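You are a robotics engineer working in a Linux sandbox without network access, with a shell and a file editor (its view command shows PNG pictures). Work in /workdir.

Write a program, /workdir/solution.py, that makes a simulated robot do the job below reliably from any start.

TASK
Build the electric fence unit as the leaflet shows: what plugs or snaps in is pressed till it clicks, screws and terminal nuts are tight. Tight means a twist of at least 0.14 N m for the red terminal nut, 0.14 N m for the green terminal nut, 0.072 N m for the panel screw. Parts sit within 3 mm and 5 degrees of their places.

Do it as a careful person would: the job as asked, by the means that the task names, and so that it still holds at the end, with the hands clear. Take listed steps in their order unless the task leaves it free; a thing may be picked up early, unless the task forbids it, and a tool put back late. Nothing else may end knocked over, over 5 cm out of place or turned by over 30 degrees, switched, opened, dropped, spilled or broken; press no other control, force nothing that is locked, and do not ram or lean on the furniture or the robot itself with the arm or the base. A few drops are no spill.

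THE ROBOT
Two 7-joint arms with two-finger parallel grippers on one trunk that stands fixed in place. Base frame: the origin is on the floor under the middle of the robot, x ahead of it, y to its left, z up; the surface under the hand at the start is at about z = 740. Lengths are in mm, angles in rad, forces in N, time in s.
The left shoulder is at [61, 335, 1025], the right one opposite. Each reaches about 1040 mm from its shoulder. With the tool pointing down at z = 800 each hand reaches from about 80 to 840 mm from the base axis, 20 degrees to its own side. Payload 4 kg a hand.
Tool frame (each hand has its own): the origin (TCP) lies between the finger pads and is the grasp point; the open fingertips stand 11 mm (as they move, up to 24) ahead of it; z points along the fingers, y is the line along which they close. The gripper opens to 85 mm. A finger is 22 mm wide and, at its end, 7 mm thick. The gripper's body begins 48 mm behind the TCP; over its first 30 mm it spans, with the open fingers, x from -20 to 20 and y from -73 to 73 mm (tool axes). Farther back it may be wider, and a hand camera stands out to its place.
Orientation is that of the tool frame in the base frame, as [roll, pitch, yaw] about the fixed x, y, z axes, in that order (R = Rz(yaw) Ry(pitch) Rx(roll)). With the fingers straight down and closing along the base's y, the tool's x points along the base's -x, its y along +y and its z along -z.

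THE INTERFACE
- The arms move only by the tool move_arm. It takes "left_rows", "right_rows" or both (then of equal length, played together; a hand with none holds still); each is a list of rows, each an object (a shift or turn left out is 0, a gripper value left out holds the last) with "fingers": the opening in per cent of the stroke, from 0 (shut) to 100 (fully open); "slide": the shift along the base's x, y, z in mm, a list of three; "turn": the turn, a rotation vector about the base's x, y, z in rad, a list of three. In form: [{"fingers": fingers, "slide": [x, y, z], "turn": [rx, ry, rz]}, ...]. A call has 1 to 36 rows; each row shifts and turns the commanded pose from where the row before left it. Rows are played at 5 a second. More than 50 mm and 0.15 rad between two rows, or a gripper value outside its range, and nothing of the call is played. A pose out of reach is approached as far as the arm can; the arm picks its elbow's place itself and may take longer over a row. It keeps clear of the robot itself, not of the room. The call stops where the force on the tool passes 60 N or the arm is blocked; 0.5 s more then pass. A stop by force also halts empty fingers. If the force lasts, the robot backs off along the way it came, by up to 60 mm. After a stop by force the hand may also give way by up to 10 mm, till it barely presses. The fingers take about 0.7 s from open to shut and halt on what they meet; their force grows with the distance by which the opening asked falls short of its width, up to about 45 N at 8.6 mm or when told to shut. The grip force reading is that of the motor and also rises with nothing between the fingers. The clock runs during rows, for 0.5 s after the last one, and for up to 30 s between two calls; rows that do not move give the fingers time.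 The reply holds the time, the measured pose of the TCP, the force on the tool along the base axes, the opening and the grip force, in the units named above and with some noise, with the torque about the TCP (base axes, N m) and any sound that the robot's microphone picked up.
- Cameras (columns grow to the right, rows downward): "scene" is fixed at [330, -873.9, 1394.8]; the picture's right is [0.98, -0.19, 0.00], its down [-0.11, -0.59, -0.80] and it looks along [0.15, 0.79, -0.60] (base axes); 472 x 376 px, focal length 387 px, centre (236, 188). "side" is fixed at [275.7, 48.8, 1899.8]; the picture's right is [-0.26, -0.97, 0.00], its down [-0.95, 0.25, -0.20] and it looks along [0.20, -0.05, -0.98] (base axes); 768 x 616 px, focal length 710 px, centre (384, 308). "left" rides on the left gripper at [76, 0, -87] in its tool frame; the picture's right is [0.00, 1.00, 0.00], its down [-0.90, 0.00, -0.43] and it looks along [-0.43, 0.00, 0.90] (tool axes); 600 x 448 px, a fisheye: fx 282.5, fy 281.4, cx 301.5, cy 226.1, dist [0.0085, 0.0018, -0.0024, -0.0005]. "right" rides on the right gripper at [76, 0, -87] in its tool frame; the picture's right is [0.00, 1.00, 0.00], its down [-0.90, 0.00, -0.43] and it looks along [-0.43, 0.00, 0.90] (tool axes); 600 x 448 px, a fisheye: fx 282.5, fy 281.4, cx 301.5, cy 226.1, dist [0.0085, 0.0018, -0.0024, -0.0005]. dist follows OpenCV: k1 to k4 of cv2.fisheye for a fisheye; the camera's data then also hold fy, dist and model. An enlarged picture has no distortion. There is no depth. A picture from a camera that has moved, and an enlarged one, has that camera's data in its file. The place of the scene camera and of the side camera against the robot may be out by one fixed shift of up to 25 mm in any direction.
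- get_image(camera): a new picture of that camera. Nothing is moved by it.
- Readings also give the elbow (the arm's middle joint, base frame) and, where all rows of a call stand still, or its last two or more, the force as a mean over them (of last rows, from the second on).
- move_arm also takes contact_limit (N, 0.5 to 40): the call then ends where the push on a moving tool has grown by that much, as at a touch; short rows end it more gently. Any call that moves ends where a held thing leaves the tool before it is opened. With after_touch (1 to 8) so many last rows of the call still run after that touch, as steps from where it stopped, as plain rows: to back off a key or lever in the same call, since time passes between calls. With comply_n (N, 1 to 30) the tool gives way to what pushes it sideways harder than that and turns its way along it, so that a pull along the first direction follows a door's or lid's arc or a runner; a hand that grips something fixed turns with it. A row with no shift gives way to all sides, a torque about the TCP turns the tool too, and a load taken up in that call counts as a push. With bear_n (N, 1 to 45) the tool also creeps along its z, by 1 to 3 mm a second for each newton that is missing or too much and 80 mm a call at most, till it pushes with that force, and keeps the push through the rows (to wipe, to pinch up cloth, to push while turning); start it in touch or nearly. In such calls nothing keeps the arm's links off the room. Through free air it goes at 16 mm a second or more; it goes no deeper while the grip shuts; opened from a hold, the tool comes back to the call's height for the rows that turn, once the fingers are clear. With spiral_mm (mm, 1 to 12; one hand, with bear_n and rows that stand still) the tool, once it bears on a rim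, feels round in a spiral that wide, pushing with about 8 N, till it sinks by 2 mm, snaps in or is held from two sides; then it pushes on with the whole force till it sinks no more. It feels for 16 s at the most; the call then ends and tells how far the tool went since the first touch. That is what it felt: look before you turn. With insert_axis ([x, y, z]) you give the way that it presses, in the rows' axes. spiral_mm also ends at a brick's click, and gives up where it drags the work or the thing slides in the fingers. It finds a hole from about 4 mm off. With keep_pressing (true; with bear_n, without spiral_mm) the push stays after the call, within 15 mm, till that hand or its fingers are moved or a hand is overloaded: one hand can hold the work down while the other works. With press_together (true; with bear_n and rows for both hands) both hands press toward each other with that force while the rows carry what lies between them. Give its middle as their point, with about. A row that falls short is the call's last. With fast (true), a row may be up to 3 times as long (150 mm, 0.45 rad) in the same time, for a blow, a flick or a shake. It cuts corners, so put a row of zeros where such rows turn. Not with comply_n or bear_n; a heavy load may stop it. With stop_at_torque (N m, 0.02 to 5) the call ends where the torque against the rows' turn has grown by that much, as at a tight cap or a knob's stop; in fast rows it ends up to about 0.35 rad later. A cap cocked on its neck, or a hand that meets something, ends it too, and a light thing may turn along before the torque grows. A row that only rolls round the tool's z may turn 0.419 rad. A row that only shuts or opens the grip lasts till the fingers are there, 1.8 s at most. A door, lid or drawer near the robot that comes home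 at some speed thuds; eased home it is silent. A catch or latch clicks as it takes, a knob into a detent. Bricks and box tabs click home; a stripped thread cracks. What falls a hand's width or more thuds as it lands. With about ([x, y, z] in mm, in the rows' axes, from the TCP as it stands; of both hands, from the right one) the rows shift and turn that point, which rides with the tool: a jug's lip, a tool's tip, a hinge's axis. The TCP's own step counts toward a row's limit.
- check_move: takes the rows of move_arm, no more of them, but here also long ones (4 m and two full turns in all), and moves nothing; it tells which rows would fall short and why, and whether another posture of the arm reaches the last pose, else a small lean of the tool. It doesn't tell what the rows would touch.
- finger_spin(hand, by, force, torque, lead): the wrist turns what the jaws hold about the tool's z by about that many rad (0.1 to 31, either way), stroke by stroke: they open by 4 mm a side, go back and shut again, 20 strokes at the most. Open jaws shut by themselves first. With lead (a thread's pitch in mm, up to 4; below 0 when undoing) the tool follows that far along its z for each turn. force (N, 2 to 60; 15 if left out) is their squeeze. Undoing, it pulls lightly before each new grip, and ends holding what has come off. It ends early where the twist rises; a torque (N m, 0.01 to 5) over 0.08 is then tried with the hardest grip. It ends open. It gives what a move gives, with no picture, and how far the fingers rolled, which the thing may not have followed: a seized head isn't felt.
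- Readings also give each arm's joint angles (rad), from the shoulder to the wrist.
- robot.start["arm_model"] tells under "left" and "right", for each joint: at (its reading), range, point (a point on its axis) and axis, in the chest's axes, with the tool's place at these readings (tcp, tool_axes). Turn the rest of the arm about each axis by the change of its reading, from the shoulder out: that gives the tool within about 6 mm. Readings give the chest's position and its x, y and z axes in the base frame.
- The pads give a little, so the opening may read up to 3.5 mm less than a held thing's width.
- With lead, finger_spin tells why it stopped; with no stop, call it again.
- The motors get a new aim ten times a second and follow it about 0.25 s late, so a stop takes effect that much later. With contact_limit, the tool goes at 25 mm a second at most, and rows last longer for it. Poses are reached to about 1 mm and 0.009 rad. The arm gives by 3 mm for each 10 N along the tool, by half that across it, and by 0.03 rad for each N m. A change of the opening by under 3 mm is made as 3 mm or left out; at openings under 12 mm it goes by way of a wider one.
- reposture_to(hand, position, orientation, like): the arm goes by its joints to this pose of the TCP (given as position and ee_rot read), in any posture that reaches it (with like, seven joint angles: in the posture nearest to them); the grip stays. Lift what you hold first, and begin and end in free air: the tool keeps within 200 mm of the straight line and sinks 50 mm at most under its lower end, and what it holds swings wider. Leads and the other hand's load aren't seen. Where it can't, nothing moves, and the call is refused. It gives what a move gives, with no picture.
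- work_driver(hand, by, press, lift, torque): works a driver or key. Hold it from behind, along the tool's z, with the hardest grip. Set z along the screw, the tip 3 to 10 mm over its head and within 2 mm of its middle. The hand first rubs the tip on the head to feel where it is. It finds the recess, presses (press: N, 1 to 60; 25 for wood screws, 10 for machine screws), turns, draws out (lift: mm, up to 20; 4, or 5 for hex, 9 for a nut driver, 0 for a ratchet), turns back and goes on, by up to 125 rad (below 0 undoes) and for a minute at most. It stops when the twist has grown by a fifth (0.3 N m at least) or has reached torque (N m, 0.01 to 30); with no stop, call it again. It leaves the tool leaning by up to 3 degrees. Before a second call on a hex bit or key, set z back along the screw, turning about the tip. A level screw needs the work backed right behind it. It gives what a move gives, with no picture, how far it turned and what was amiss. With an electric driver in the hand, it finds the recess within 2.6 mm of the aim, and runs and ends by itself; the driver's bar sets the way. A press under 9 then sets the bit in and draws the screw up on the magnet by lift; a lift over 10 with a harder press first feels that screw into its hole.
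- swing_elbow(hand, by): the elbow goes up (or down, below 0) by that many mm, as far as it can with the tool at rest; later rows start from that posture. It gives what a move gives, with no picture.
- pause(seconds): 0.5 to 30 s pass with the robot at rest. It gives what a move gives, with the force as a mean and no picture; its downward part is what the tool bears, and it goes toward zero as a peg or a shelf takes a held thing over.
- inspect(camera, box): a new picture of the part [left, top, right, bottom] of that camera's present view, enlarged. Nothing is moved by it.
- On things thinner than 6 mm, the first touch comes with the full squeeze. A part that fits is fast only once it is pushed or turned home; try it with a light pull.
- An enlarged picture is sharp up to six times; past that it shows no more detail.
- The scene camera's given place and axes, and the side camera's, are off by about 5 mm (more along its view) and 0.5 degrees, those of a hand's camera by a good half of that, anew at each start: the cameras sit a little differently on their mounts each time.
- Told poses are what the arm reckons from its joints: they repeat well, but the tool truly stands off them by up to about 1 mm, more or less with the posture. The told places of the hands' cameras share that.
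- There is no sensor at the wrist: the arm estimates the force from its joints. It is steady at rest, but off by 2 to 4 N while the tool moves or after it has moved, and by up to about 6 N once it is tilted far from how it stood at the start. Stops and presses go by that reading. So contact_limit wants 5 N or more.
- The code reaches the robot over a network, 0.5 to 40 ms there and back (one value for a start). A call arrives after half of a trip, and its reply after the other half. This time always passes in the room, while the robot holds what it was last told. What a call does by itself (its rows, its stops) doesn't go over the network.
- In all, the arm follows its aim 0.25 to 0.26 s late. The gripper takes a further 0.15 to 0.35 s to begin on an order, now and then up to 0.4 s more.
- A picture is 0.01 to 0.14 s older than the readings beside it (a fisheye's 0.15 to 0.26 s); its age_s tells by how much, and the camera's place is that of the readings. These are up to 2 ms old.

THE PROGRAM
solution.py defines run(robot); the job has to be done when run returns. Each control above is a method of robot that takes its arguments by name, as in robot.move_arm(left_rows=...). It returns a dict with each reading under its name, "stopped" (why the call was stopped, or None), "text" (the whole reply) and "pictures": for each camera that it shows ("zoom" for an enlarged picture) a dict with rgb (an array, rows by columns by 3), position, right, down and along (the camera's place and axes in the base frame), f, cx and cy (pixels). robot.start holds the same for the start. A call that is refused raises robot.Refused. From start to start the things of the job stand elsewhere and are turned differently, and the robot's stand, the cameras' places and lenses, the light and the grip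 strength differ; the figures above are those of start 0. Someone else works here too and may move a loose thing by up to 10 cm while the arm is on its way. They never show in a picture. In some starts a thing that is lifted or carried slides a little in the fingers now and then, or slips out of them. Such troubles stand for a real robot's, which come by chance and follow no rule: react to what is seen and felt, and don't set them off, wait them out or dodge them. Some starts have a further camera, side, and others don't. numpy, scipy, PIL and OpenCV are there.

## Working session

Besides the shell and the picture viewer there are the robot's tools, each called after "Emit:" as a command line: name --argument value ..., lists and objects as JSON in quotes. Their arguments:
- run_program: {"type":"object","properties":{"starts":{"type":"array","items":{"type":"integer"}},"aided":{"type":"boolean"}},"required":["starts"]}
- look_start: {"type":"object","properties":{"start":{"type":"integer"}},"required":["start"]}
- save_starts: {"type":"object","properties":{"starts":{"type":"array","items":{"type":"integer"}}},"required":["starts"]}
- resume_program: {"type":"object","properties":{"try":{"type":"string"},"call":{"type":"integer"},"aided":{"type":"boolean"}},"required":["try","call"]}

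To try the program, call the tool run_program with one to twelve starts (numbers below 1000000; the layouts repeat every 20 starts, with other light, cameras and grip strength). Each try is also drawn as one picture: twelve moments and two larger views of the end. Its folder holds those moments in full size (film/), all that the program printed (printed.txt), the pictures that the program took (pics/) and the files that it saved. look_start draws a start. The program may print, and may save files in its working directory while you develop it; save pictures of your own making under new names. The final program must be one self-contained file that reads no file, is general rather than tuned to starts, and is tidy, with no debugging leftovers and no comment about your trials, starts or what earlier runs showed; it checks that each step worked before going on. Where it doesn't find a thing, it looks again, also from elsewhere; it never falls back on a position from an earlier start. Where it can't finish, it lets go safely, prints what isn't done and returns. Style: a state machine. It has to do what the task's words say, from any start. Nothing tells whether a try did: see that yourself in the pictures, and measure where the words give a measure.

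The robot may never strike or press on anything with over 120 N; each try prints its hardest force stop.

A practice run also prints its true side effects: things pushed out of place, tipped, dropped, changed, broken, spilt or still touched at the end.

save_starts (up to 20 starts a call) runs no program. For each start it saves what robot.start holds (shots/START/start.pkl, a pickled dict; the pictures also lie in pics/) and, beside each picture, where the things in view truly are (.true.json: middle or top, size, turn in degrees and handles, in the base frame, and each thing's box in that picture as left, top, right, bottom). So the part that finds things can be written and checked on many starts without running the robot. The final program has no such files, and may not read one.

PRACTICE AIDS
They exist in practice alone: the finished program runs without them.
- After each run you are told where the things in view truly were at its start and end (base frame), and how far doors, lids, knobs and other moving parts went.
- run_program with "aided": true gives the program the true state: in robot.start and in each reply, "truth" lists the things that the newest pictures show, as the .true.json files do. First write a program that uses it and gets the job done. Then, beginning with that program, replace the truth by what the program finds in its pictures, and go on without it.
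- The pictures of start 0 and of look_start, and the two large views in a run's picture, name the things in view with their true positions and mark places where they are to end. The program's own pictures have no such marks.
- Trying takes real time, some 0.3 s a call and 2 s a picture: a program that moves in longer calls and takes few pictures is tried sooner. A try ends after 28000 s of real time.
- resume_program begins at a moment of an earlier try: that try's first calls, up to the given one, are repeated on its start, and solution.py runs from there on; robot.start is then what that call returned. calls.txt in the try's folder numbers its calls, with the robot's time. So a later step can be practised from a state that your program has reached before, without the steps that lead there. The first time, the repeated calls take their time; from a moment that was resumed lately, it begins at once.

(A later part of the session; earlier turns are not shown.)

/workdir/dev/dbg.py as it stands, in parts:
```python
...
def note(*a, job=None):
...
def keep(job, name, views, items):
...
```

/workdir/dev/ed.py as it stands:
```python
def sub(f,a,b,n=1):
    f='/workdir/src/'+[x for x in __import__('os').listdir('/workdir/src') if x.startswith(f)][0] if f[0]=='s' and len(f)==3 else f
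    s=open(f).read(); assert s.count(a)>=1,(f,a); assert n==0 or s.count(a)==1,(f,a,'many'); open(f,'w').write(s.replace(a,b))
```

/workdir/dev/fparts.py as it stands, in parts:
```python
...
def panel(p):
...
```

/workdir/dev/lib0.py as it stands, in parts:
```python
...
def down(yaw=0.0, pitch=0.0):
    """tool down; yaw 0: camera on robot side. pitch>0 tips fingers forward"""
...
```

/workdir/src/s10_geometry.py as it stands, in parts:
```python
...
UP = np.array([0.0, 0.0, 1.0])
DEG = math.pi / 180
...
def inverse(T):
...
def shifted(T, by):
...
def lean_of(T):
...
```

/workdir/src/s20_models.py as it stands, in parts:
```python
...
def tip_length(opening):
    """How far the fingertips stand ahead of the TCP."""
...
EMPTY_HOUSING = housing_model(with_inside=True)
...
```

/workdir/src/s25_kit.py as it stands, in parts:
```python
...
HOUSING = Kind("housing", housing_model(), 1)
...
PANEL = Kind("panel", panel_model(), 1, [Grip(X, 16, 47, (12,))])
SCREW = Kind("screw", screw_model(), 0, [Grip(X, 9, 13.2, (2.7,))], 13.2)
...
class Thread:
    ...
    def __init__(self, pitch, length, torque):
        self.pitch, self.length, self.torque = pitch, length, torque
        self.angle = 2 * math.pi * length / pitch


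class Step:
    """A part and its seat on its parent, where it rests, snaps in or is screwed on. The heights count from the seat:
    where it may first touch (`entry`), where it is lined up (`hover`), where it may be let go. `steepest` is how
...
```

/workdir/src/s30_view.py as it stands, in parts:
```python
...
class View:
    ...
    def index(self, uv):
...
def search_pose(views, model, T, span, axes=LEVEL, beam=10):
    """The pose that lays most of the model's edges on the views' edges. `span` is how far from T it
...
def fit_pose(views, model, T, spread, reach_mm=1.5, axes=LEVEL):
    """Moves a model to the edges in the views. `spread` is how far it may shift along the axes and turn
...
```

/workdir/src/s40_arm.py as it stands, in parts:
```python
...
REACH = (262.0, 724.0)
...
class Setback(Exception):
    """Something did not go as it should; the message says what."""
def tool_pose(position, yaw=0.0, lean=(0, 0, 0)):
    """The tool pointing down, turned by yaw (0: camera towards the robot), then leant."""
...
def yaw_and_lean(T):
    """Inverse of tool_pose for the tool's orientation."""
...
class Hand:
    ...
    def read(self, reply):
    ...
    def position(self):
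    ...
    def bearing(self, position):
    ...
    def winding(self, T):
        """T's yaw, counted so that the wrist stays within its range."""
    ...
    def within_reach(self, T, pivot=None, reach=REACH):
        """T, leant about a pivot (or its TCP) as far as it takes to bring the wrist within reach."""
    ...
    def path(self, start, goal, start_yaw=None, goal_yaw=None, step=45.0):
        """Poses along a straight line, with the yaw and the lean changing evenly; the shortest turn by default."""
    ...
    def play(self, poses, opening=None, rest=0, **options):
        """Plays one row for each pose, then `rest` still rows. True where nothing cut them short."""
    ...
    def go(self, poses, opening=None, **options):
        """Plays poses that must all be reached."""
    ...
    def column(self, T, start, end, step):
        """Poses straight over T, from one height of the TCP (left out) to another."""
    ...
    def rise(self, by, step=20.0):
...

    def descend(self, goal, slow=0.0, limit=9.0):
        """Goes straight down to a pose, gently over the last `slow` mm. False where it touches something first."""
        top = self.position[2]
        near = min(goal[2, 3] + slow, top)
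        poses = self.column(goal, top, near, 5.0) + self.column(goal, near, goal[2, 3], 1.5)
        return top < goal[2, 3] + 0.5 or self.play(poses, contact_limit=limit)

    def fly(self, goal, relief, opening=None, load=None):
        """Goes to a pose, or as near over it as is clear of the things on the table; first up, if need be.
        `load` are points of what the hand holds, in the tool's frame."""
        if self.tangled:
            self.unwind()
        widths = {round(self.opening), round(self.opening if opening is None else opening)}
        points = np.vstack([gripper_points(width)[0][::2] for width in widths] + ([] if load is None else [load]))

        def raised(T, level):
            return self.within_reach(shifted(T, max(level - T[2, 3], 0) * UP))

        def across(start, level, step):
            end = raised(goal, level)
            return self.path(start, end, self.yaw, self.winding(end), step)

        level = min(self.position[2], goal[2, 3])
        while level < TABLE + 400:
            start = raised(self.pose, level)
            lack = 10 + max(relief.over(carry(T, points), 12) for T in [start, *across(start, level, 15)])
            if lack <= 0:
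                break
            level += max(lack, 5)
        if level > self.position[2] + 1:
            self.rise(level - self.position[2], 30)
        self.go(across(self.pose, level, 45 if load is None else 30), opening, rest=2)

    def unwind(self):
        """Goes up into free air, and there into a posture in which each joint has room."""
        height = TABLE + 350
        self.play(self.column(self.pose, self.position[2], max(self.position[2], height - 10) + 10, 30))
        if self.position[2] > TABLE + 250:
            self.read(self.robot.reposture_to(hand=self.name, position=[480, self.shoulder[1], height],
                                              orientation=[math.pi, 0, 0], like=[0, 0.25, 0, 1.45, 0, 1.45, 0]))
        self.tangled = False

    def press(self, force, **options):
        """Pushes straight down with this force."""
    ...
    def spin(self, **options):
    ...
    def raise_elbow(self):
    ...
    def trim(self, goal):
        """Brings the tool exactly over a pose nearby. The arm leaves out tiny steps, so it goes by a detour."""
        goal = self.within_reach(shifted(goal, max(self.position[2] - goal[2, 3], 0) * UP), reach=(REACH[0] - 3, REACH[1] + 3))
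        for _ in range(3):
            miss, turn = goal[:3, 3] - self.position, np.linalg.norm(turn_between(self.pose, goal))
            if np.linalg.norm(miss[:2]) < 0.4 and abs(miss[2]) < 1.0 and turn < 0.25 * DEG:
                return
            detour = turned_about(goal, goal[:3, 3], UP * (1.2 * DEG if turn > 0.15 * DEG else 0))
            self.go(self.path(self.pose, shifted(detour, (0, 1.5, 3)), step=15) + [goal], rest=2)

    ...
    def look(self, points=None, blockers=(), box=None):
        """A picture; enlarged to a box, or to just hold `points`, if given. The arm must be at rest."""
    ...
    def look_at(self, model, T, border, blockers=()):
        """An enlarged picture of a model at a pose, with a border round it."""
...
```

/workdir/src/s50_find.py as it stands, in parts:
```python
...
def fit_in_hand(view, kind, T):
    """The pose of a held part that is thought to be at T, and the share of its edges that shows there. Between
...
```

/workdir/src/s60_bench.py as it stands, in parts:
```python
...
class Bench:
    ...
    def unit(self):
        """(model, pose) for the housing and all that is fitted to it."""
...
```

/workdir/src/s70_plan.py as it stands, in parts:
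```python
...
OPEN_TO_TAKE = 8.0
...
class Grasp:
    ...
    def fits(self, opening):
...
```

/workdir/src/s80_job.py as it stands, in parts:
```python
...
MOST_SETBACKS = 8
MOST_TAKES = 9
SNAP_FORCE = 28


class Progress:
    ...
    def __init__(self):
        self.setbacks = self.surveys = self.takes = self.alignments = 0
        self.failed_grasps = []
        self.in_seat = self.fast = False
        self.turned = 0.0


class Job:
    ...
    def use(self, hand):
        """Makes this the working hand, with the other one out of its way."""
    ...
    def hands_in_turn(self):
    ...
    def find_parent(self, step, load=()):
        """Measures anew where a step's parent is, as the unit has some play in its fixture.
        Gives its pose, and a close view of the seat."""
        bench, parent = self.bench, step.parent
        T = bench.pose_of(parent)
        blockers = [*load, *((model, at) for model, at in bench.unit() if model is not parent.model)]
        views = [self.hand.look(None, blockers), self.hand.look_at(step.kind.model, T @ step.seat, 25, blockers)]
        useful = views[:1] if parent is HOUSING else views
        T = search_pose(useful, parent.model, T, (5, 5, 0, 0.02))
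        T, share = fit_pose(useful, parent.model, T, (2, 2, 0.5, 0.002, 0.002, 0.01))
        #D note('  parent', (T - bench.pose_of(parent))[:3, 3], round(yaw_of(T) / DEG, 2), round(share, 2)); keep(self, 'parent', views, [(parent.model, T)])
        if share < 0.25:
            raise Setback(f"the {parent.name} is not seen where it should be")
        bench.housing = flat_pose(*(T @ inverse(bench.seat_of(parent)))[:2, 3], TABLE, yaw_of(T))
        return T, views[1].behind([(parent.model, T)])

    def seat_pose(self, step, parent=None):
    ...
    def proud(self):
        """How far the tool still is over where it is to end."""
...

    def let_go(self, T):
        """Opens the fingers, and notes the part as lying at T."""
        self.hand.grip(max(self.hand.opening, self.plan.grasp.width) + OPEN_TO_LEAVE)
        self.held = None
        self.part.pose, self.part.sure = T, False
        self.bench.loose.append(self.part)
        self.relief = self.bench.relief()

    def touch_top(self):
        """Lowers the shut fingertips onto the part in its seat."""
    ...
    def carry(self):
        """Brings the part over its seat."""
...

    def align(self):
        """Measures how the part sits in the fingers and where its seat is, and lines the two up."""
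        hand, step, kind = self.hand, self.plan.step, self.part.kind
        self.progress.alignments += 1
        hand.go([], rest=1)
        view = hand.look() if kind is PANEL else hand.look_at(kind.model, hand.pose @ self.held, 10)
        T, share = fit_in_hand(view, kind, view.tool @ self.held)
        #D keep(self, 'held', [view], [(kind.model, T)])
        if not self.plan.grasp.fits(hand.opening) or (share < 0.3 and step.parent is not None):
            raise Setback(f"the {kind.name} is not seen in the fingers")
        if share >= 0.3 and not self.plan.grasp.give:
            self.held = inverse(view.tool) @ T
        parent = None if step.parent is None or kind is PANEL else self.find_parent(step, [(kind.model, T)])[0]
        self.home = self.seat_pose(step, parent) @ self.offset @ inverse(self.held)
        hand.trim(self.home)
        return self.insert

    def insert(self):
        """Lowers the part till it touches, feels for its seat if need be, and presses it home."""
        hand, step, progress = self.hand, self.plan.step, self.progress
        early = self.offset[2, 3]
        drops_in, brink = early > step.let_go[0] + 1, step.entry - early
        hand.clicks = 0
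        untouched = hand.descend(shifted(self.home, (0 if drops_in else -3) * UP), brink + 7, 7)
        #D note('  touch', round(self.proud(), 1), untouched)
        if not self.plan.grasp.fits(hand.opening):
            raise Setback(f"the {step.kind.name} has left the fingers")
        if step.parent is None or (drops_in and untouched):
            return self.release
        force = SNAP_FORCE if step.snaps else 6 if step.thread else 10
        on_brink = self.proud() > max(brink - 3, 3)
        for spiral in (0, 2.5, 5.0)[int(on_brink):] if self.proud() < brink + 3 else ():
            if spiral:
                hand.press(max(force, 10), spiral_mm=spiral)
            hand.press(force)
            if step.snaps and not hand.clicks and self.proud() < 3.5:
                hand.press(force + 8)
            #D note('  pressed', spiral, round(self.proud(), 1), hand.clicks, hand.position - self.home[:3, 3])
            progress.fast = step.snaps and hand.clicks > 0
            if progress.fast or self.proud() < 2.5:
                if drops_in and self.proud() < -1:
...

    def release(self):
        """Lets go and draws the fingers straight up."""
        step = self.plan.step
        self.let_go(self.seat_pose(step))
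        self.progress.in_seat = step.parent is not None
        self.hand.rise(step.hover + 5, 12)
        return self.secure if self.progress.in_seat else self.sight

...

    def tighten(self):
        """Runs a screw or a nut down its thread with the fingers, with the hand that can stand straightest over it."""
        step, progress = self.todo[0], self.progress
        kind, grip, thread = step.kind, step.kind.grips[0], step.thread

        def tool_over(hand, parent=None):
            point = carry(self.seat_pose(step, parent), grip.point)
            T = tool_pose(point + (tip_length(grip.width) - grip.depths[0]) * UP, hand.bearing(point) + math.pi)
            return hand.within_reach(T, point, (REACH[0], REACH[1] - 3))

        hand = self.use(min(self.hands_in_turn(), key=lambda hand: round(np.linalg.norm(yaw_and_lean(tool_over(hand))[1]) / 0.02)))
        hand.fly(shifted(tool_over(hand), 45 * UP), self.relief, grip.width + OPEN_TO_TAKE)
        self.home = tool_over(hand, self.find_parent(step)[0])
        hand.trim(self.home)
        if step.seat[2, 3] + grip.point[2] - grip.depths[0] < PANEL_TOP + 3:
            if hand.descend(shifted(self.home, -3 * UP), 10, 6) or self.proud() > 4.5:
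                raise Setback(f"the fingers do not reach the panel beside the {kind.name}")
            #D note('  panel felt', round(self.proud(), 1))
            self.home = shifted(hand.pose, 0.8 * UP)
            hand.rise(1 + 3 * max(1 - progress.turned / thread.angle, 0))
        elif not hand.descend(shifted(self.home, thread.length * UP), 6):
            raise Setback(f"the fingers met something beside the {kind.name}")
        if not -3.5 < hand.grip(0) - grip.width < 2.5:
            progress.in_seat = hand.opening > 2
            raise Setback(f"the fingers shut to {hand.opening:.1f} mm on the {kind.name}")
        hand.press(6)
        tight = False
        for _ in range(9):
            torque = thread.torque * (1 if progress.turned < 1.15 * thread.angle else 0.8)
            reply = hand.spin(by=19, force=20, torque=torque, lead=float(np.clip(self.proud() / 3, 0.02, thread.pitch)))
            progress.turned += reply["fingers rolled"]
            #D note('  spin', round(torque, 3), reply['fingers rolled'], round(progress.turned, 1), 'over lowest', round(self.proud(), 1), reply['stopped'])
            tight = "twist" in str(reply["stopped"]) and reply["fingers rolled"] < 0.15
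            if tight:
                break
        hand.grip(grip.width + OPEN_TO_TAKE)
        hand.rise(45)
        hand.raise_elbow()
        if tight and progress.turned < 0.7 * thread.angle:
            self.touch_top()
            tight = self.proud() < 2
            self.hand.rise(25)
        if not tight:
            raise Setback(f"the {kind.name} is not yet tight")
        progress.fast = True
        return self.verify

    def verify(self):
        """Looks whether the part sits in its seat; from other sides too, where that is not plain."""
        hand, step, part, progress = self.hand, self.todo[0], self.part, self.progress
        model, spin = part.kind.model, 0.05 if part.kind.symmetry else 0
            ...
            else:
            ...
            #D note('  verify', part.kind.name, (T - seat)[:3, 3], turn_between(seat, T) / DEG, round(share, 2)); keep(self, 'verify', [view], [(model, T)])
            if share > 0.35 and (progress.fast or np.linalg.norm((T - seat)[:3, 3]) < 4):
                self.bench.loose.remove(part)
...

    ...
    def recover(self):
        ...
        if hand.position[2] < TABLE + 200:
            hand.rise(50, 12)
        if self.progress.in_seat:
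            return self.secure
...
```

```bash
cd /workdir && sed -n 55,175p runs/028_start74/log.txt | cut -c1-220 | grep -v "    rest"; grep -n "" runs/028_start74/calls.txt | sed -n 88,100p | cut -c1-600
```

```text
102 stock screw [ 666.8  -394.2   739.97] 0 0 0.62
102 stock transformer [ 891.6  -523.47  739.31] 65 0 0.6
102 stock board [509.41 382.27 739.37] -25 0 0.59
102 stock lamp [ 484.02 -366.67  739.79] 0 0 0.46
102 == choose transformer [real 439 cpu 47 MB 506]
102 == sight transformer
      ~133.1 r [ 815.9 -507.   944. ] F [-0.9 -1.3 -0.7] w 85.2 tw 0.0 q [-0.3  1.1 -0.5  0.4  0.4  1.4 -0.1] 
133   sight [-0.04 -0.52 -0.97] -0.1 lean 0 0.95
133 == prepare transformer
133   holds 18 138 4
133   plan right direct cost 12.9 grasp 1.6 44 lean [-12.62 -27.01   0.  ] [30.    0.04  0.  ]
133 == approach transformer
      ~136.0 r [ 882.4 -519.8  845.3] F [ 0.1 -0.8  1.6] w 52.4 tw -0.3 q [-0.3  1.2 -0.4  0.6  0.6  0.9 -0.5] 
136   hover [-0.17 -0.36  0.24] 0.0 0.93
      ~137.6 r [ 882.3 -519.8  845.5] F [ 0.  -1.   1.7] w 52.4 tw -0.3 q [-0.3  1.2 -0.4  0.6  0.6  0.9 -0.5] 
      ~138.9 r [ 882.9 -520.5  845.1] F [-1.5 -0.4  1.7] w 52.4 tw -0.3 q [-0.3  1.2 -0.4  0.6  0.6  0.9 -0.5] 
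      ~140.3 r [ 881.9 -520.1  845.5] F [-0.3 -0.4  1.3] w 52.4 tw -0.3 q [-0.3  1.2 -0.4  0.6  0.6  0.9 -0.5] 
      ~143.2 r [ 882.1 -519.9  800.9] F [-0.1 -1.8  1.7] w 52.0 tw -0.3 q [-0.3  1.2 -0.3  0.7  0.6  0.8 -0.5] 
143 == take transformer
      ~145.1 r [ 881.9 -519.8  800.6] F [ 0.  -1.8  1.8] w 44.0 tw -0.3 q [-0.3  1.2 -0.3  0.7  0.6  0.8 -0.5] 
      ~147.0 r [ 881.6 -519.7  818.9] F [-0.9 -0.1 -4.6] w 44.0 tw -0.3 q [-0.3  1.2 -0.4  0.6  0.6  0.8 -0.5] 
147 == carry transformer
      ~148.8 r [ 872.6 -516.5  849. ] F [-1.2 -0.2 -4.2] w 44.0 tw -0.3 q [-0.3  1.2 -0.4  0.5  0.5  1.  -0.4] {'stopped': 'stopped in row 3 (right hand): the arm was blocked; the commanded pose is now the measured one',
149 SETBACK the right hand was stopped: stopped in row 3 (right hand): the arm was blocked; the commanded pose is now the measured one
149 == recover transformer
      ~150.2 r [ 873.8 -517.7  857. ] F [-0.3  1.  -4.4] w 44.0 tw -0.3 q [-0.3  1.2 -0.4  0.5  0.5  1.  -0.4] {'stops so far': 1}
150 == put_back transformer
      ~152.3 r [ 885.8 -522.1  845. ] F [-2.2 -1.8 -6.6] w 44.0 tw -0.3 q [-0.3  1.2 -0.3  0.6  0.6  0.9 -0.5] {'stops so far': 1}
      ~154.4 r [ 881.3 -519.2  842.3] F [-0.4 -2.2 -3.9] w 44.0 tw -0.3 q [-0.3  1.2 -0.3  0.6  0.6  0.9 -0.5] {'stops so far': 1}
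      ~155.8 r [ 882.9 -520.4  845.7] F [-1.9 -1.1 -3.6] w 44.0 tw -0.3 q [-0.3  1.2 -0.3  0.6  0.6  0.9 -0.5] {'stops so far': 1}
      ~157.1 r [ 882.7 -519.4  845.1] F [-1.  -2.  -3.8] w 44.0 tw -0.3 q [-0.3  1.2 -0.3  0.6  0.6  0.9 -0.5] {'stops so far': 1}
      ~161.2 r [ 882.5 -520.2  800.7] F [-0.5 -2.3 -3.2] w 44.0 tw -0.3 q [-0.3  1.2 -0.3  0.7  0.6  0.8 -0.5] {'stops so far': 1}
      ~162.3 r [ 882.5 -520.5  800.2] F [-1.2 -1.8 -0.4] w 49.6 tw -0.3 q [-0.3  1.2 -0.3  0.7  0.6  0.8 -0.5] {'stops so far': 1}
      ~163.5 r [ 881.9 -520.7  829.5] F [-0.6 -0.9 -1.2] w 49.6 tw -0.3 q [-0.3  1.2 -0.3  0.6  0.5  0.8 -0.5] {'stops so far': 1}
164 == sight transformer
      ~164.9 r [ 881.9 -520.6  945. ] F [-2.5 -0.5 -0.3] w 49.6 tw -0.3 q [-0.2  1.1 -0.3  0.4  0.5  1.1 -0.4] {'stops so far': 1}
      ~166.4 r [ 816.6 -506.7  945.2] F [-0.9  1.1  0.5] w 85.2 tw -0.0 q [-0.3  1.1 -0.4  0.4  0.4  1.4 -0.1] {'stops so far': 1}
      ~170.6 r [ 857.3 -467.2  841.5] F [-1.2 -1.2  1.4] w 85.2 tw 1.6 q [-0.1  1.3 -0.4  0.5  0.9  1.2  1.3] {'stops so far': 1}
171   sight [ 0.5  -0.73  0.67] -179.4 lean 0 0.84
171 == prepare transformer
171   holds 18 138 4
171   plan right direct cost 12.9 grasp 1.6 44 lean [-12.62 -27.06   0.  ] [30.    0.04  0.  ]
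171 == approach transformer
      ~180.2 r [ 882.7 -521.5  845.8] F [-0.9 -1.8  0.8] w 52.4 tw -0.3 q [-0.3  1.2 -0.3  0.6  0.5  0.9 -0.5] {'stops so far': 1}
180   hover [ 0.5  -0.21 -0.74] -0.1 0.94
      ~181.8 r [ 882.6 -521.2  846.3] F [-1.7 -1.   0.9] w 52.4 tw -0.3 q [-0.3  1.2 -0.3  0.6  0.5  0.9 -0.5] {'stops so far': 1}
      ~183.2 r [ 883.4 -520.7  845.6] F [-1.9 -1.2  1.6] w 52.4 tw -0.3 q [-0.3  1.2 -0.3  0.6  0.5  0.9 -0.5] {'stops so far': 1}
      ~186.1 r [ 883.5 -520.8  801.3] F [-0.5 -1.3  0.1] w 52.4 tw -0.3 q [-0.3  1.2 -0.3  0.6  0.6  0.8 -0.5] {'stops so far': 1}
186 == take transformer
      ~187.8 r [ 883.5 -520.9  801.7] F [-0.7 -1.4  0.2] w 44.0 tw -0.3 q [-0.3  1.2 -0.3  0.6  0.6  0.8 -0.5] {'stops so far': 1}
      ~189.7 r [ 883.7 -521.3  824.3] F [-1.4 -1.9 -4.8] w 44.0 tw -0.3 q [-0.3  1.2 -0.3  0.6  0.6  0.8 -0.5] {'stops so far': 1}
190 == carry transformer
      ~191.5 r [ 875.  -518.5  853.6] F [-0.4 -1.  -5.7] w 44.0 tw -0.3 q [-0.3  1.2 -0.3  0.5  0.5  1.  -0.4] {'stopped': 'stopped in row 3 (right hand): the arm was blocked; the commanded pose is now the measured one',
192 SETBACK the right hand was stopped: stopped in row 3 (right hand): the arm was blocked; the commanded pose is now the measured one
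192 == recover transformer
      ~192.8 r [ 874.9 -518.9  853.6] F [-0.9  0.  -4.6] w 44.0 tw -0.3 q [-0.3  1.2 -0.3  0.5  0.5  1.  -0.4] {'stops so far': 2}
193 == put_back transformer
      ~194.5 r [ 880.  -518.6  814.3] F [ 0.7 -1.2 -5. ] w 44.0 tw -0.3 q [-0.3  1.2 -0.3  0.6  0.5  0.8 -0.5] {'stopped': 'stopped in row 3 (right hand): the arm was blocked; the commanded pose is now the measured one',
194 SETBACK the right hand was stopped: stopped in row 3 (right hand): the arm was blocked; the commanded pose is now the measured one
194 == recover transformer
      ~196.6 r [ 879.8 -519.2  812.2] F [ 0.4 -1.8 -5.2] w 44.0 tw -0.3 q [-0.3  1.2 -0.3  0.6  0.5  0.8 -0.5] {'stops so far': 3}
197 == put_back transformer
      ~197.3 r [ 879.6 -518.4  816.3] F [ 0.3 -1.5 -6. ] w 44.0 tw -0.3 q [-0.3  1.2 -0.3  0.6  0.5  0.8 -0.5] {'stops so far': 3}
      ~198.5 r [ 883.7 -520.7  827. ] F [-0.4 -0.8 -3.7] w 44.0 tw -0.3 q [-0.3  1.2 -0.3  0.6  0.5  0.8 -0.5] {'stops so far': 3}
      ~199.8 r [ 882.8 -521.3  827.3] F [-0.4 -1.5 -4.4] w 44.0 tw -0.3 q [-0.3  1.2 -0.3  0.6  0.5  0.8 -0.5] {'stops so far': 3}
      ~201.2 r [ 883.4 -520.1  827.4] F [-0.4 -1.3 -4.2] w 44.0 tw -0.3 q [-0.3  1.2 -0.3  0.6  0.5  0.8 -0.5] {'stops so far': 3}
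      ~202.5 r [ 883.6 -521.7  826.5] F [ 0.1 -1.1 -4.3] w 44.0 tw -0.3 q [-0.3  1.2 -0.3  0.6  0.5  0.8 -0.5] {'stops so far': 3}
      ~205.7 r [ 883.4 -520.4  801.5] F [-0.3 -2.  -2.3] w 44.0 tw -0.2 q [-0.3  1.2 -0.3  0.7  0.5  0.8 -0.5] {'stops so far': 3}
      ~207.0 r [ 883.5 -520.5  801. ] F [-1.  -1.5  0.4] w 49.6 tw -0.2 q [-0.3  1.2 -0.3  0.7  0.5  0.8 -0.5] {'stops so far': 3}
      ~208.1 r [ 882.8 -520.6  830.5] F [-0.5 -1.4  0.7] w 49.6 tw -0.2 q [-0.3  1.2 -0.3  0.6  0.5  0.8 -0.5] {'stops so far': 3}
208 == sight transformer
      ~210.3 r [ 882.8 -520.7  931.8] F [-0.7 -0.6  1. ] w 49.6 tw -0.2 q [-0.2  1.1 -0.3  0.5  0.5  1.1 -0.4] {'stops so far': 3}
      ~211.8 r [ 817.  -507.8  933.2] F [ 0.2 -1.6 -0.3] w 85.2 tw -0.0 q [-0.3  1.1 -0.4  0.4  0.4  1.4 -0.1] {'stops so far': 3}
      ~216.1 r [ 858.5 -467.5  841.2] F [-1.2 -0.4  3.2] w 85.2 tw 1.6 q [-0.1  1.3 -0.3  0.5  0.8  1.2  1.3] {'stops so far': 3}
216   sight [-0.43  1.01  0.23] -179.1 lean 0 0.81
216 == prepare transformer
216   holds 18 138 4
216   plan right direct cost 12.9 grasp 1.6 44 lean [-12.28 -27.34   0.  ] [30.    0.04  0.  ]
216 == approach transformer
      ~225.4 r [ 882.6 -520.1  846.1] F [-2.7 -1.   1.3] w 52.4 tw -0.2 q [-0.3  1.2 -0.3  0.6  0.5  0.9 -0.4] {'stops so far': 3}
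225   hover [ 0.58 -0.45 -1.36] -0.3 0.94
      ~227.0 r [ 883.7 -520.2  846.4] F [-1.  -1.5  0.8] w 52.4 tw -0.2 q [-0.3  1.2 -0.3  0.6  0.5  0.9 -0.4] {'stops so far': 3}
      ~228.3 r [ 883.5 -520.3  846.1] F [-0.4 -1.7  1.3] w 52.4 tw -0.2 q [-0.3  1.2 -0.3  0.6  0.5  0.9 -0.4] {'stops so far': 3}
      ~231.3 r [ 883.  -520.1  801.5] F [-1.5 -1.2  0.6] w 52.4 tw -0.2 q [-0.3  1.2 -0.3  0.7  0.5  0.8 -0.5] {'stops so far': 3}
231 == take transformer
      ~233.1 r [ 883.1 -520.2  801.7] F [-1.3 -0.5  0.6] w 44.0 tw -0.2 q [-0.3  1.2 -0.3  0.7  0.5  0.8 -0.5] {'stops so far': 3}
      ~234.4 r [ 883.  -521.1  823.7] F [ 0.  -1.  -3.9] w 44.0 tw -0.2 q [-0.3  1.2 -0.3  0.6  0.5  0.8 -0.4] {'stops so far': 3}
234 == carry transformer
      ~236.1 r [ 883.9 -520.6  908. ] F [-1.6 -1.4  0.2] w 44.0 tw -0.2 q [-0.3  1.2 -0.3  0.5  0.5  1.  -0.4] {'stops so far': 3}
88:88 143.2 s move_arm
89:89 145.1 s move_arm
90:90 147.0 s move_arm
91:91 148.8 s move_arm
92:92 150.2 s move_arm
93:93 152.3 s move_arm
94:94 154.4 s move_arm
95:95 155.8 s move_arm
96:96 157.1 s move_arm
97:97 161.2 s move_arm
98:98 162.3 s move_arm
99:99 163.5 s move_arm
100:100 164.9 s move_arm
```

```bash
cd /workdir && cp -r src old/src_1630 && cd dev && python3 - <<'EOF'
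from ed import sub
# arm
sub('s40',"if np.linalg.norm(miss[:2]) < 0.4 and abs(miss[2]) < 1.0 and turn < 0.25 * DEG:","if np.linalg.norm(miss[:2]) < 0.7 and abs(miss[2]) < 1.5 and turn < 0.3 * DEG:")
sub('s40',"self.rise(level - self.position[2], 30)\n        self.go(across","self.rise(level - self.position[2], 30 if load is None else 18)\n        self.go(across")
sub('s40','''    def descend(self, goal''','''    def back_off(self, by):
        """Rises as far as it can, and makes room with the elbow where a joint is at its end."""
        top = self.position[2] + by
        for _ in range(3):
            if self.position[2] > top - 2 or self.play(self.column(self.pose, self.position[2], top, 12)):
                return
            self.raise_elbow()

    def descend(self, goal''')
sub('s40',"""        self.play(self.column(self.pose, self.position[2], max(self.position[2], height - 10) + 10, 30))
""","""        self.back_off(height - self.position[2])
""")
# job
sub('s80','''        useful = views[:1] if parent is HOUSING else views
        T = search_pose(useful, parent.model, T, (5, 5, 0, 0.02))
        T, share = fit_pose(useful, parent.model, T, (2, 2, 0.5, 0.002, 0.002, 0.01))
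''','''        useful, model = (views[:1], EMPTY_HOUSING) if parent is HOUSING else (views, parent.model)
        T = search_pose(useful, model, T, (4, 4, 0, 0.02))
        T, share = fit_pose(useful, model, T, (2, 2, 0.5, 0.002, 0.002, 0.01))
''')
s=open('/workdir/src/s80_job.py').read()
a=s.index('    def align(self):'); b=s.index('    def release(self):')
s=s[:a]+'''    def align(self):
        """Measures how the part sits in the fingers and where its seat is, and lines the two up."""
        hand, step, kind = self.hand, self.plan.step, self.part.kind
        self.progress.alignments += 1
        T, share = self.see_held()
        if not self.plan.grasp.fits(hand.opening) or (share < 0.3 and step.parent is not None):
            raise Setback(f"the {kind.name} is not seen in the fingers")
        parent = None if step.parent is None or kind is PANEL else self.find_parent(step, [(kind.model, T)])[0]
        self.home = self.seat_pose(step, parent) @ self.offset @ inverse(self.held)
        hand.trim(self.home)
        return self.insert

    def insert(self):
        """Lowers the part till it touches, and presses it home. Where that has failed before, it feels for the seat."""
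        hand, step, progress = self.hand, self.plan.step, self.progress
        early = self.offset[2, 3]
        drops_in, brink = early > step.let_go[0] + 1, step.entry - early
        hand.clicks = 0
        untouched = hand.descend(shifted(self.home, (0 if drops_in else -3) * UP), brink + 7, 7)
        #D note('  touch', round(self.proud(), 1), untouched)
        if not self.plan.grasp.fits(hand.opening):
            raise Setback(f"the {step.kind.name} has left the fingers")
        if step.parent is None or (drops_in and untouched):
            return self.release
        if self.proud() > brink + 3:
            return self.withdraw

        def on_brink():
            return not hand.clicks and self.proud() > max(brink - 3, 3)

        force = 18 if step.snaps else 6 if step.thread else 12
        hand.press(force)
        #D note('  pressed', 0, round(self.proud(), 1), hand.clicks, hand.position - self.home[:3, 3])
        for spiral in (2.5, 5.0)[:progress.alignments - 1]:
            if on_brink():
                hand.press(max(force, 10), spiral_mm=spiral)
                hand.press(force)
                #D note('  pressed', spiral, round(self.proud(), 1), hand.clicks, hand.position - self.home[:3, 3])
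        for force in (SNAP_FORCE, SNAP_FORCE + 8) if step.snaps else ():
            if not hand.clicks and not on_brink():
                hand.press(force)
                #D note('  pressed', force, round(self.proud(), 1), hand.clicks, hand.position - self.home[:3, 3])
        progress.fast = step.snaps and hand.clicks > 0
        if not progress.fast and (self.proud() > 3 or (step.snaps or progress.alignments > 1) and self.beside_seat()):
            return self.withdraw
        if drops_in and self.proud() < -1:
            hand.rise(-self.proud())
        return self.release

    def withdraw(self):
        """Lifts a part that has not gone in, to line it up anew."""
        step, progress = self.plan.step, self.progress
        self.hand.rise(max(step.hover - self.offset[2, 3] - self.proud(), 5), 8)
        if progress.alignments < MOST_ALIGNMENTS:
            return self.align
        progress.failed_grasps.append(self.plan.grasp)
        raise Setback(f"the {step.kind.name} does not go into its seat")

'''+s[b:]
a=s.index('    def tighten(self):'); b=s.index('    def verify(self):')
s=s[:a]+'''    def tighten(self):
        """Brings the hand that can stand straightest over a screw or a nut there."""
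        step = self.todo[0]
        grip = step.kind.grips[0]

        def tool_over(hand, parent=None):
            point = carry(self.seat_pose(step, parent), grip.point)
            T = tool_pose(point + (tip_length(grip.width) - grip.depths[0]) * UP, hand.bearing(point) + math.pi)
            return hand.within_reach(T, point, (REACH[0], REACH[1] - 3))

        hand = self.use(min(self.hands_in_turn(), key=lambda hand: round(np.linalg.norm(yaw_and_lean(tool_over(hand))[1]) / 0.02)))
        hand.fly(shifted(tool_over(hand), 45 * UP), self.relief, grip.width + OPEN_TO_TAKE)
        self.home = tool_over(hand, self.find_parent(step)[0])
        return self.straddle

    def straddle(self):
        """Shuts the fingers on the screw or the nut. A screw's head is so low that they must all but touch the panel."""
        hand, step, progress = self.hand, self.todo[0], self.progress
        hand.trim(self.home)
        if step.kind is SCREW:
            if hand.descend(shifted(self.home, -3 * UP), 10, 6) or self.proud() > 4.5:
                raise Setback("the fingers do not reach the panel beside the screw")
            #D note('  panel felt', round(self.proud(), 1))
            hand.rise(1 if progress.turned else 4)
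        elif not hand.descend(shifted(self.home, step.thread.left_after(progress.turned) * UP), 6):
            raise Setback(f"the fingers met something beside the {step.kind.name}")
        if not -3.5 < hand.grip(0) - step.kind.grips[0].width < 2.5:
            progress.in_seat = hand.opening > 2
            raise Setback(f"the fingers shut to {hand.opening:.1f} mm on the {step.kind.name}")
        if not progress.turned:
            hand.press(6)
        return self.turn

    def turn(self):
        """Runs it down its thread for a while. It is tight once it holds the twist without turning on. Where the
        fingers slip on it short of the full twist, four fifths of that will do."""
        hand, step, progress = self.hand, self.todo[0], self.progress
        thread = step.thread
        torque = thread.torque * (1 if progress.stalls < 2 and progress.turned < 1.15 * thread.angle else 0.82)
        lead = 0.05 if step.kind is SCREW and progress.turned else np.clip(thread.left_after(progress.turned) / 3, 0.05, thread.pitch)
        reply = hand.spin(by=19, force=20, torque=torque, lead=float(lead))
        stalled = "twist" in str(reply["stopped"])
        progress.turned += max(reply["fingers rolled"], 0.01)
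        progress.stalls += stalled
        progress.spins += 1
        #D note('  spin', round(torque, 3), reply['fingers rolled'], round(progress.turned, 1), 'over home', round(self.proud(), 1), reply['stopped'])
        above = shifted(self.home, 18 * UP)
        hand.grip(step.kind.grips[0].width + OPEN_TO_TAKE)
        hand.go(hand.path(hand.pose, above, hand.yaw, hand.winding(above)))
        hand.raise_elbow()
        if stalled and reply["fingers rolled"] < 0.15:
            return self.gauge
        if progress.spins % 8:
            return self.straddle
        progress.turned *= progress.stalls > 0
        raise Setback(f"the {step.kind.name} is not yet tight")

    def gauge(self):
        """Feels whether a screw or a nut that has come tight early is all the way down."""
        step = self.todo[0]
        if self.progress.turned < 0.7 * step.thread.angle:
            self.touch_top()
            if self.proud() > 2:
                raise Setback(f"the {step.kind.name} is stuck short of its seat")
        self.hand.rise(25)
        self.progress.fast = True
        return self.verify

'''+s[b:]
open('/workdir/src/s80_job.py','w').write(s)
sub('s80','''    def let_go(self, T):''','''    def see_held(self, blockers=()):
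        """Measures how the part sits in the fingers. Gives its pose, and the share of its edges that shows there."""
        hand, kind = self.hand, self.part.kind
        hand.go([], rest=1)
        view = hand.look() if kind is PANEL else hand.look_at(kind.model, hand.pose @ self.held, 10, blockers)
        T, share = fit_in_hand(view, kind, view.tool @ self.held)
        #D keep(self, 'held', [view], [(kind.model, T)])
        if share >= 0.3 and not self.plan.grasp.give:
            self.held = inverse(view.tool) @ T
        return T, share

    def beside_seat(self):
        """Whether the held part is seen to have gone down beside its seat."""
        seat, middle = self.seat_pose(self.plan.step), self.part.kind.model.middle
        T, share = self.see_held(self.bench.unit())
        #D note('  beside', carry(T, middle) - carry(seat, middle), round(lean_of(T) / DEG, 1), round(share, 2))
        return share > 0.45 and (np.linalg.norm((carry(T, middle) - carry(seat, middle))[:2]) > 3 or lean_of(T) > 8 * DEG)

    def let_go(self, T):''')
sub('s80',"MOST_TAKES = 9\n","MOST_TAKES = 9\nMOST_ALIGNMENTS = 4\n")
sub('s80',"self.setbacks = self.surveys = self.takes = self.alignments = 0","self.setbacks = self.surveys = self.takes = self.alignments = self.spins = self.stalls = 0")
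sub('s80',"            hand.rise(50, 12)\n        if self.progress.in_seat","            hand.back_off(50)\n        if self.progress.in_seat")
sub('s25',"""        self.angle = 2 * math.pi * length / pitch
""","""        self.angle = 2 * math.pi * length / pitch

    def left_after(self, angle):
        return self.length * max(1 - angle / self.angle, 0)
""")
sub('s80',"if share > 0.35 and (progress.fast or np.linalg.norm((T - seat)[:3, 3]) < 4):","if share > 0.35 if progress.fast else share > 0.55 and np.linalg.norm((T - seat)[:3, 3]) < 3.2:")
EOF
cat build.py; cat survey_only.py
```

```text
"""build.py [-d] [-r STATEFILE NSTEPS] [tails]: -d enables the '#D ' lines and adds dev/dbg.py"""
import sys,glob,re,base64,os
args=sys.argv[1:]; dbg='-d' in args; args=[a for a in args if a!='-d']; tail=''
if '-r' in args:
    i=args.index('-r'); f=glob.glob(args[i+1])[0]; n=int(args[i+2]); del args[i:i+3]; dbg=True
    tail=f"\nRESUME = {base64.b64encode(open(f,'rb').read())!r}\nRESUME_STEPS = {n}\n"
    t=float(os.path.basename(f).split('_')[1]); calls=[l.split() for l in open(os.path.dirname(f)+'/calls.txt')]
    print('resume at call',[c[0] for c in calls if c[-1] in('move_arm','swing_elbow') and float(c[1])<=t+0.06][-1])
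mods=sorted(glob.glob('/workdir/src/s*.py'))
src='\n\n'.join(open(f).read().strip('\n')+'\n' for f in mods)
src=re.sub(r'(?m)^( *)#D ',r'\1',src) if dbg else re.sub(r'(?m)^ *#D .*\n','',src)
if '-f' in args: args.remove('-f'); src+='\nFAST = 1\n'
for t in (['dbg'] if dbg else [])+args: src+='\n\n'+open(f'/workdir/dev/{t}.py').read()
src+=tail
open('/workdir/solution.py','w').write(src); compile(src,'solution.py','exec'); print(len(src.splitlines()),'lines')
Job.choose = lambda self: None
Job.choose.__name__ = 'choose'
```

```bash
cd /workdir && wc -l src/* && ls dev runs 2>/dev/null | head -80
```

```text
    11 src/s00_head.py
   175 src/s10_geometry.py
   137 src/s20_models.py
   114 src/s25_kit.py
   270 src/s30_view.py
   260 src/s40_arm.py
   215 src/s50_find.py
   191 src/s60_bench.py
   217 src/s70_plan.py
   568 src/s80_job.py
  2158 total
dev:
build.py
dbg.py
dv.py
ed.py
fh2.py
fh3.py
fit_housing.py
found20.pk
found21.pk
found22.pk
found23.pk
found24.pk
found25.pk
found26.pk
found27.pk
found28.pk
found29.pk
found30.pk
found33.pk
found34.pk
found35.pk
found36.pk
found39.pk
found46.pk
found47.pk
found48.pk
found49.pk
found51.pk
found52.pk
found57.pk
found61.pk
found62.pk
fp.py
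fp2.py
fparts.py
gripview.py
kinds.py
lib0.py
mont.py
mounts.pk
ortho.py
pfit.py
pfit2.py
sumlog.py
survey_only.py
sv.py
t1.py
t2.py
t3.py
t4.py
t5.py
tcol.py
tfind.py
tpar.py
tplan.py
tri.py
tstock.py
v1.py
x1.py
x2.py
x3.py
x4.py
x5.py
x6.py
x7.py
x8.py
x9.py
xl.py
y1.py
y2.py

runs:
002_start1
003_start0
004_start0
005_start0
006_start0
007_start0
007_start1
```

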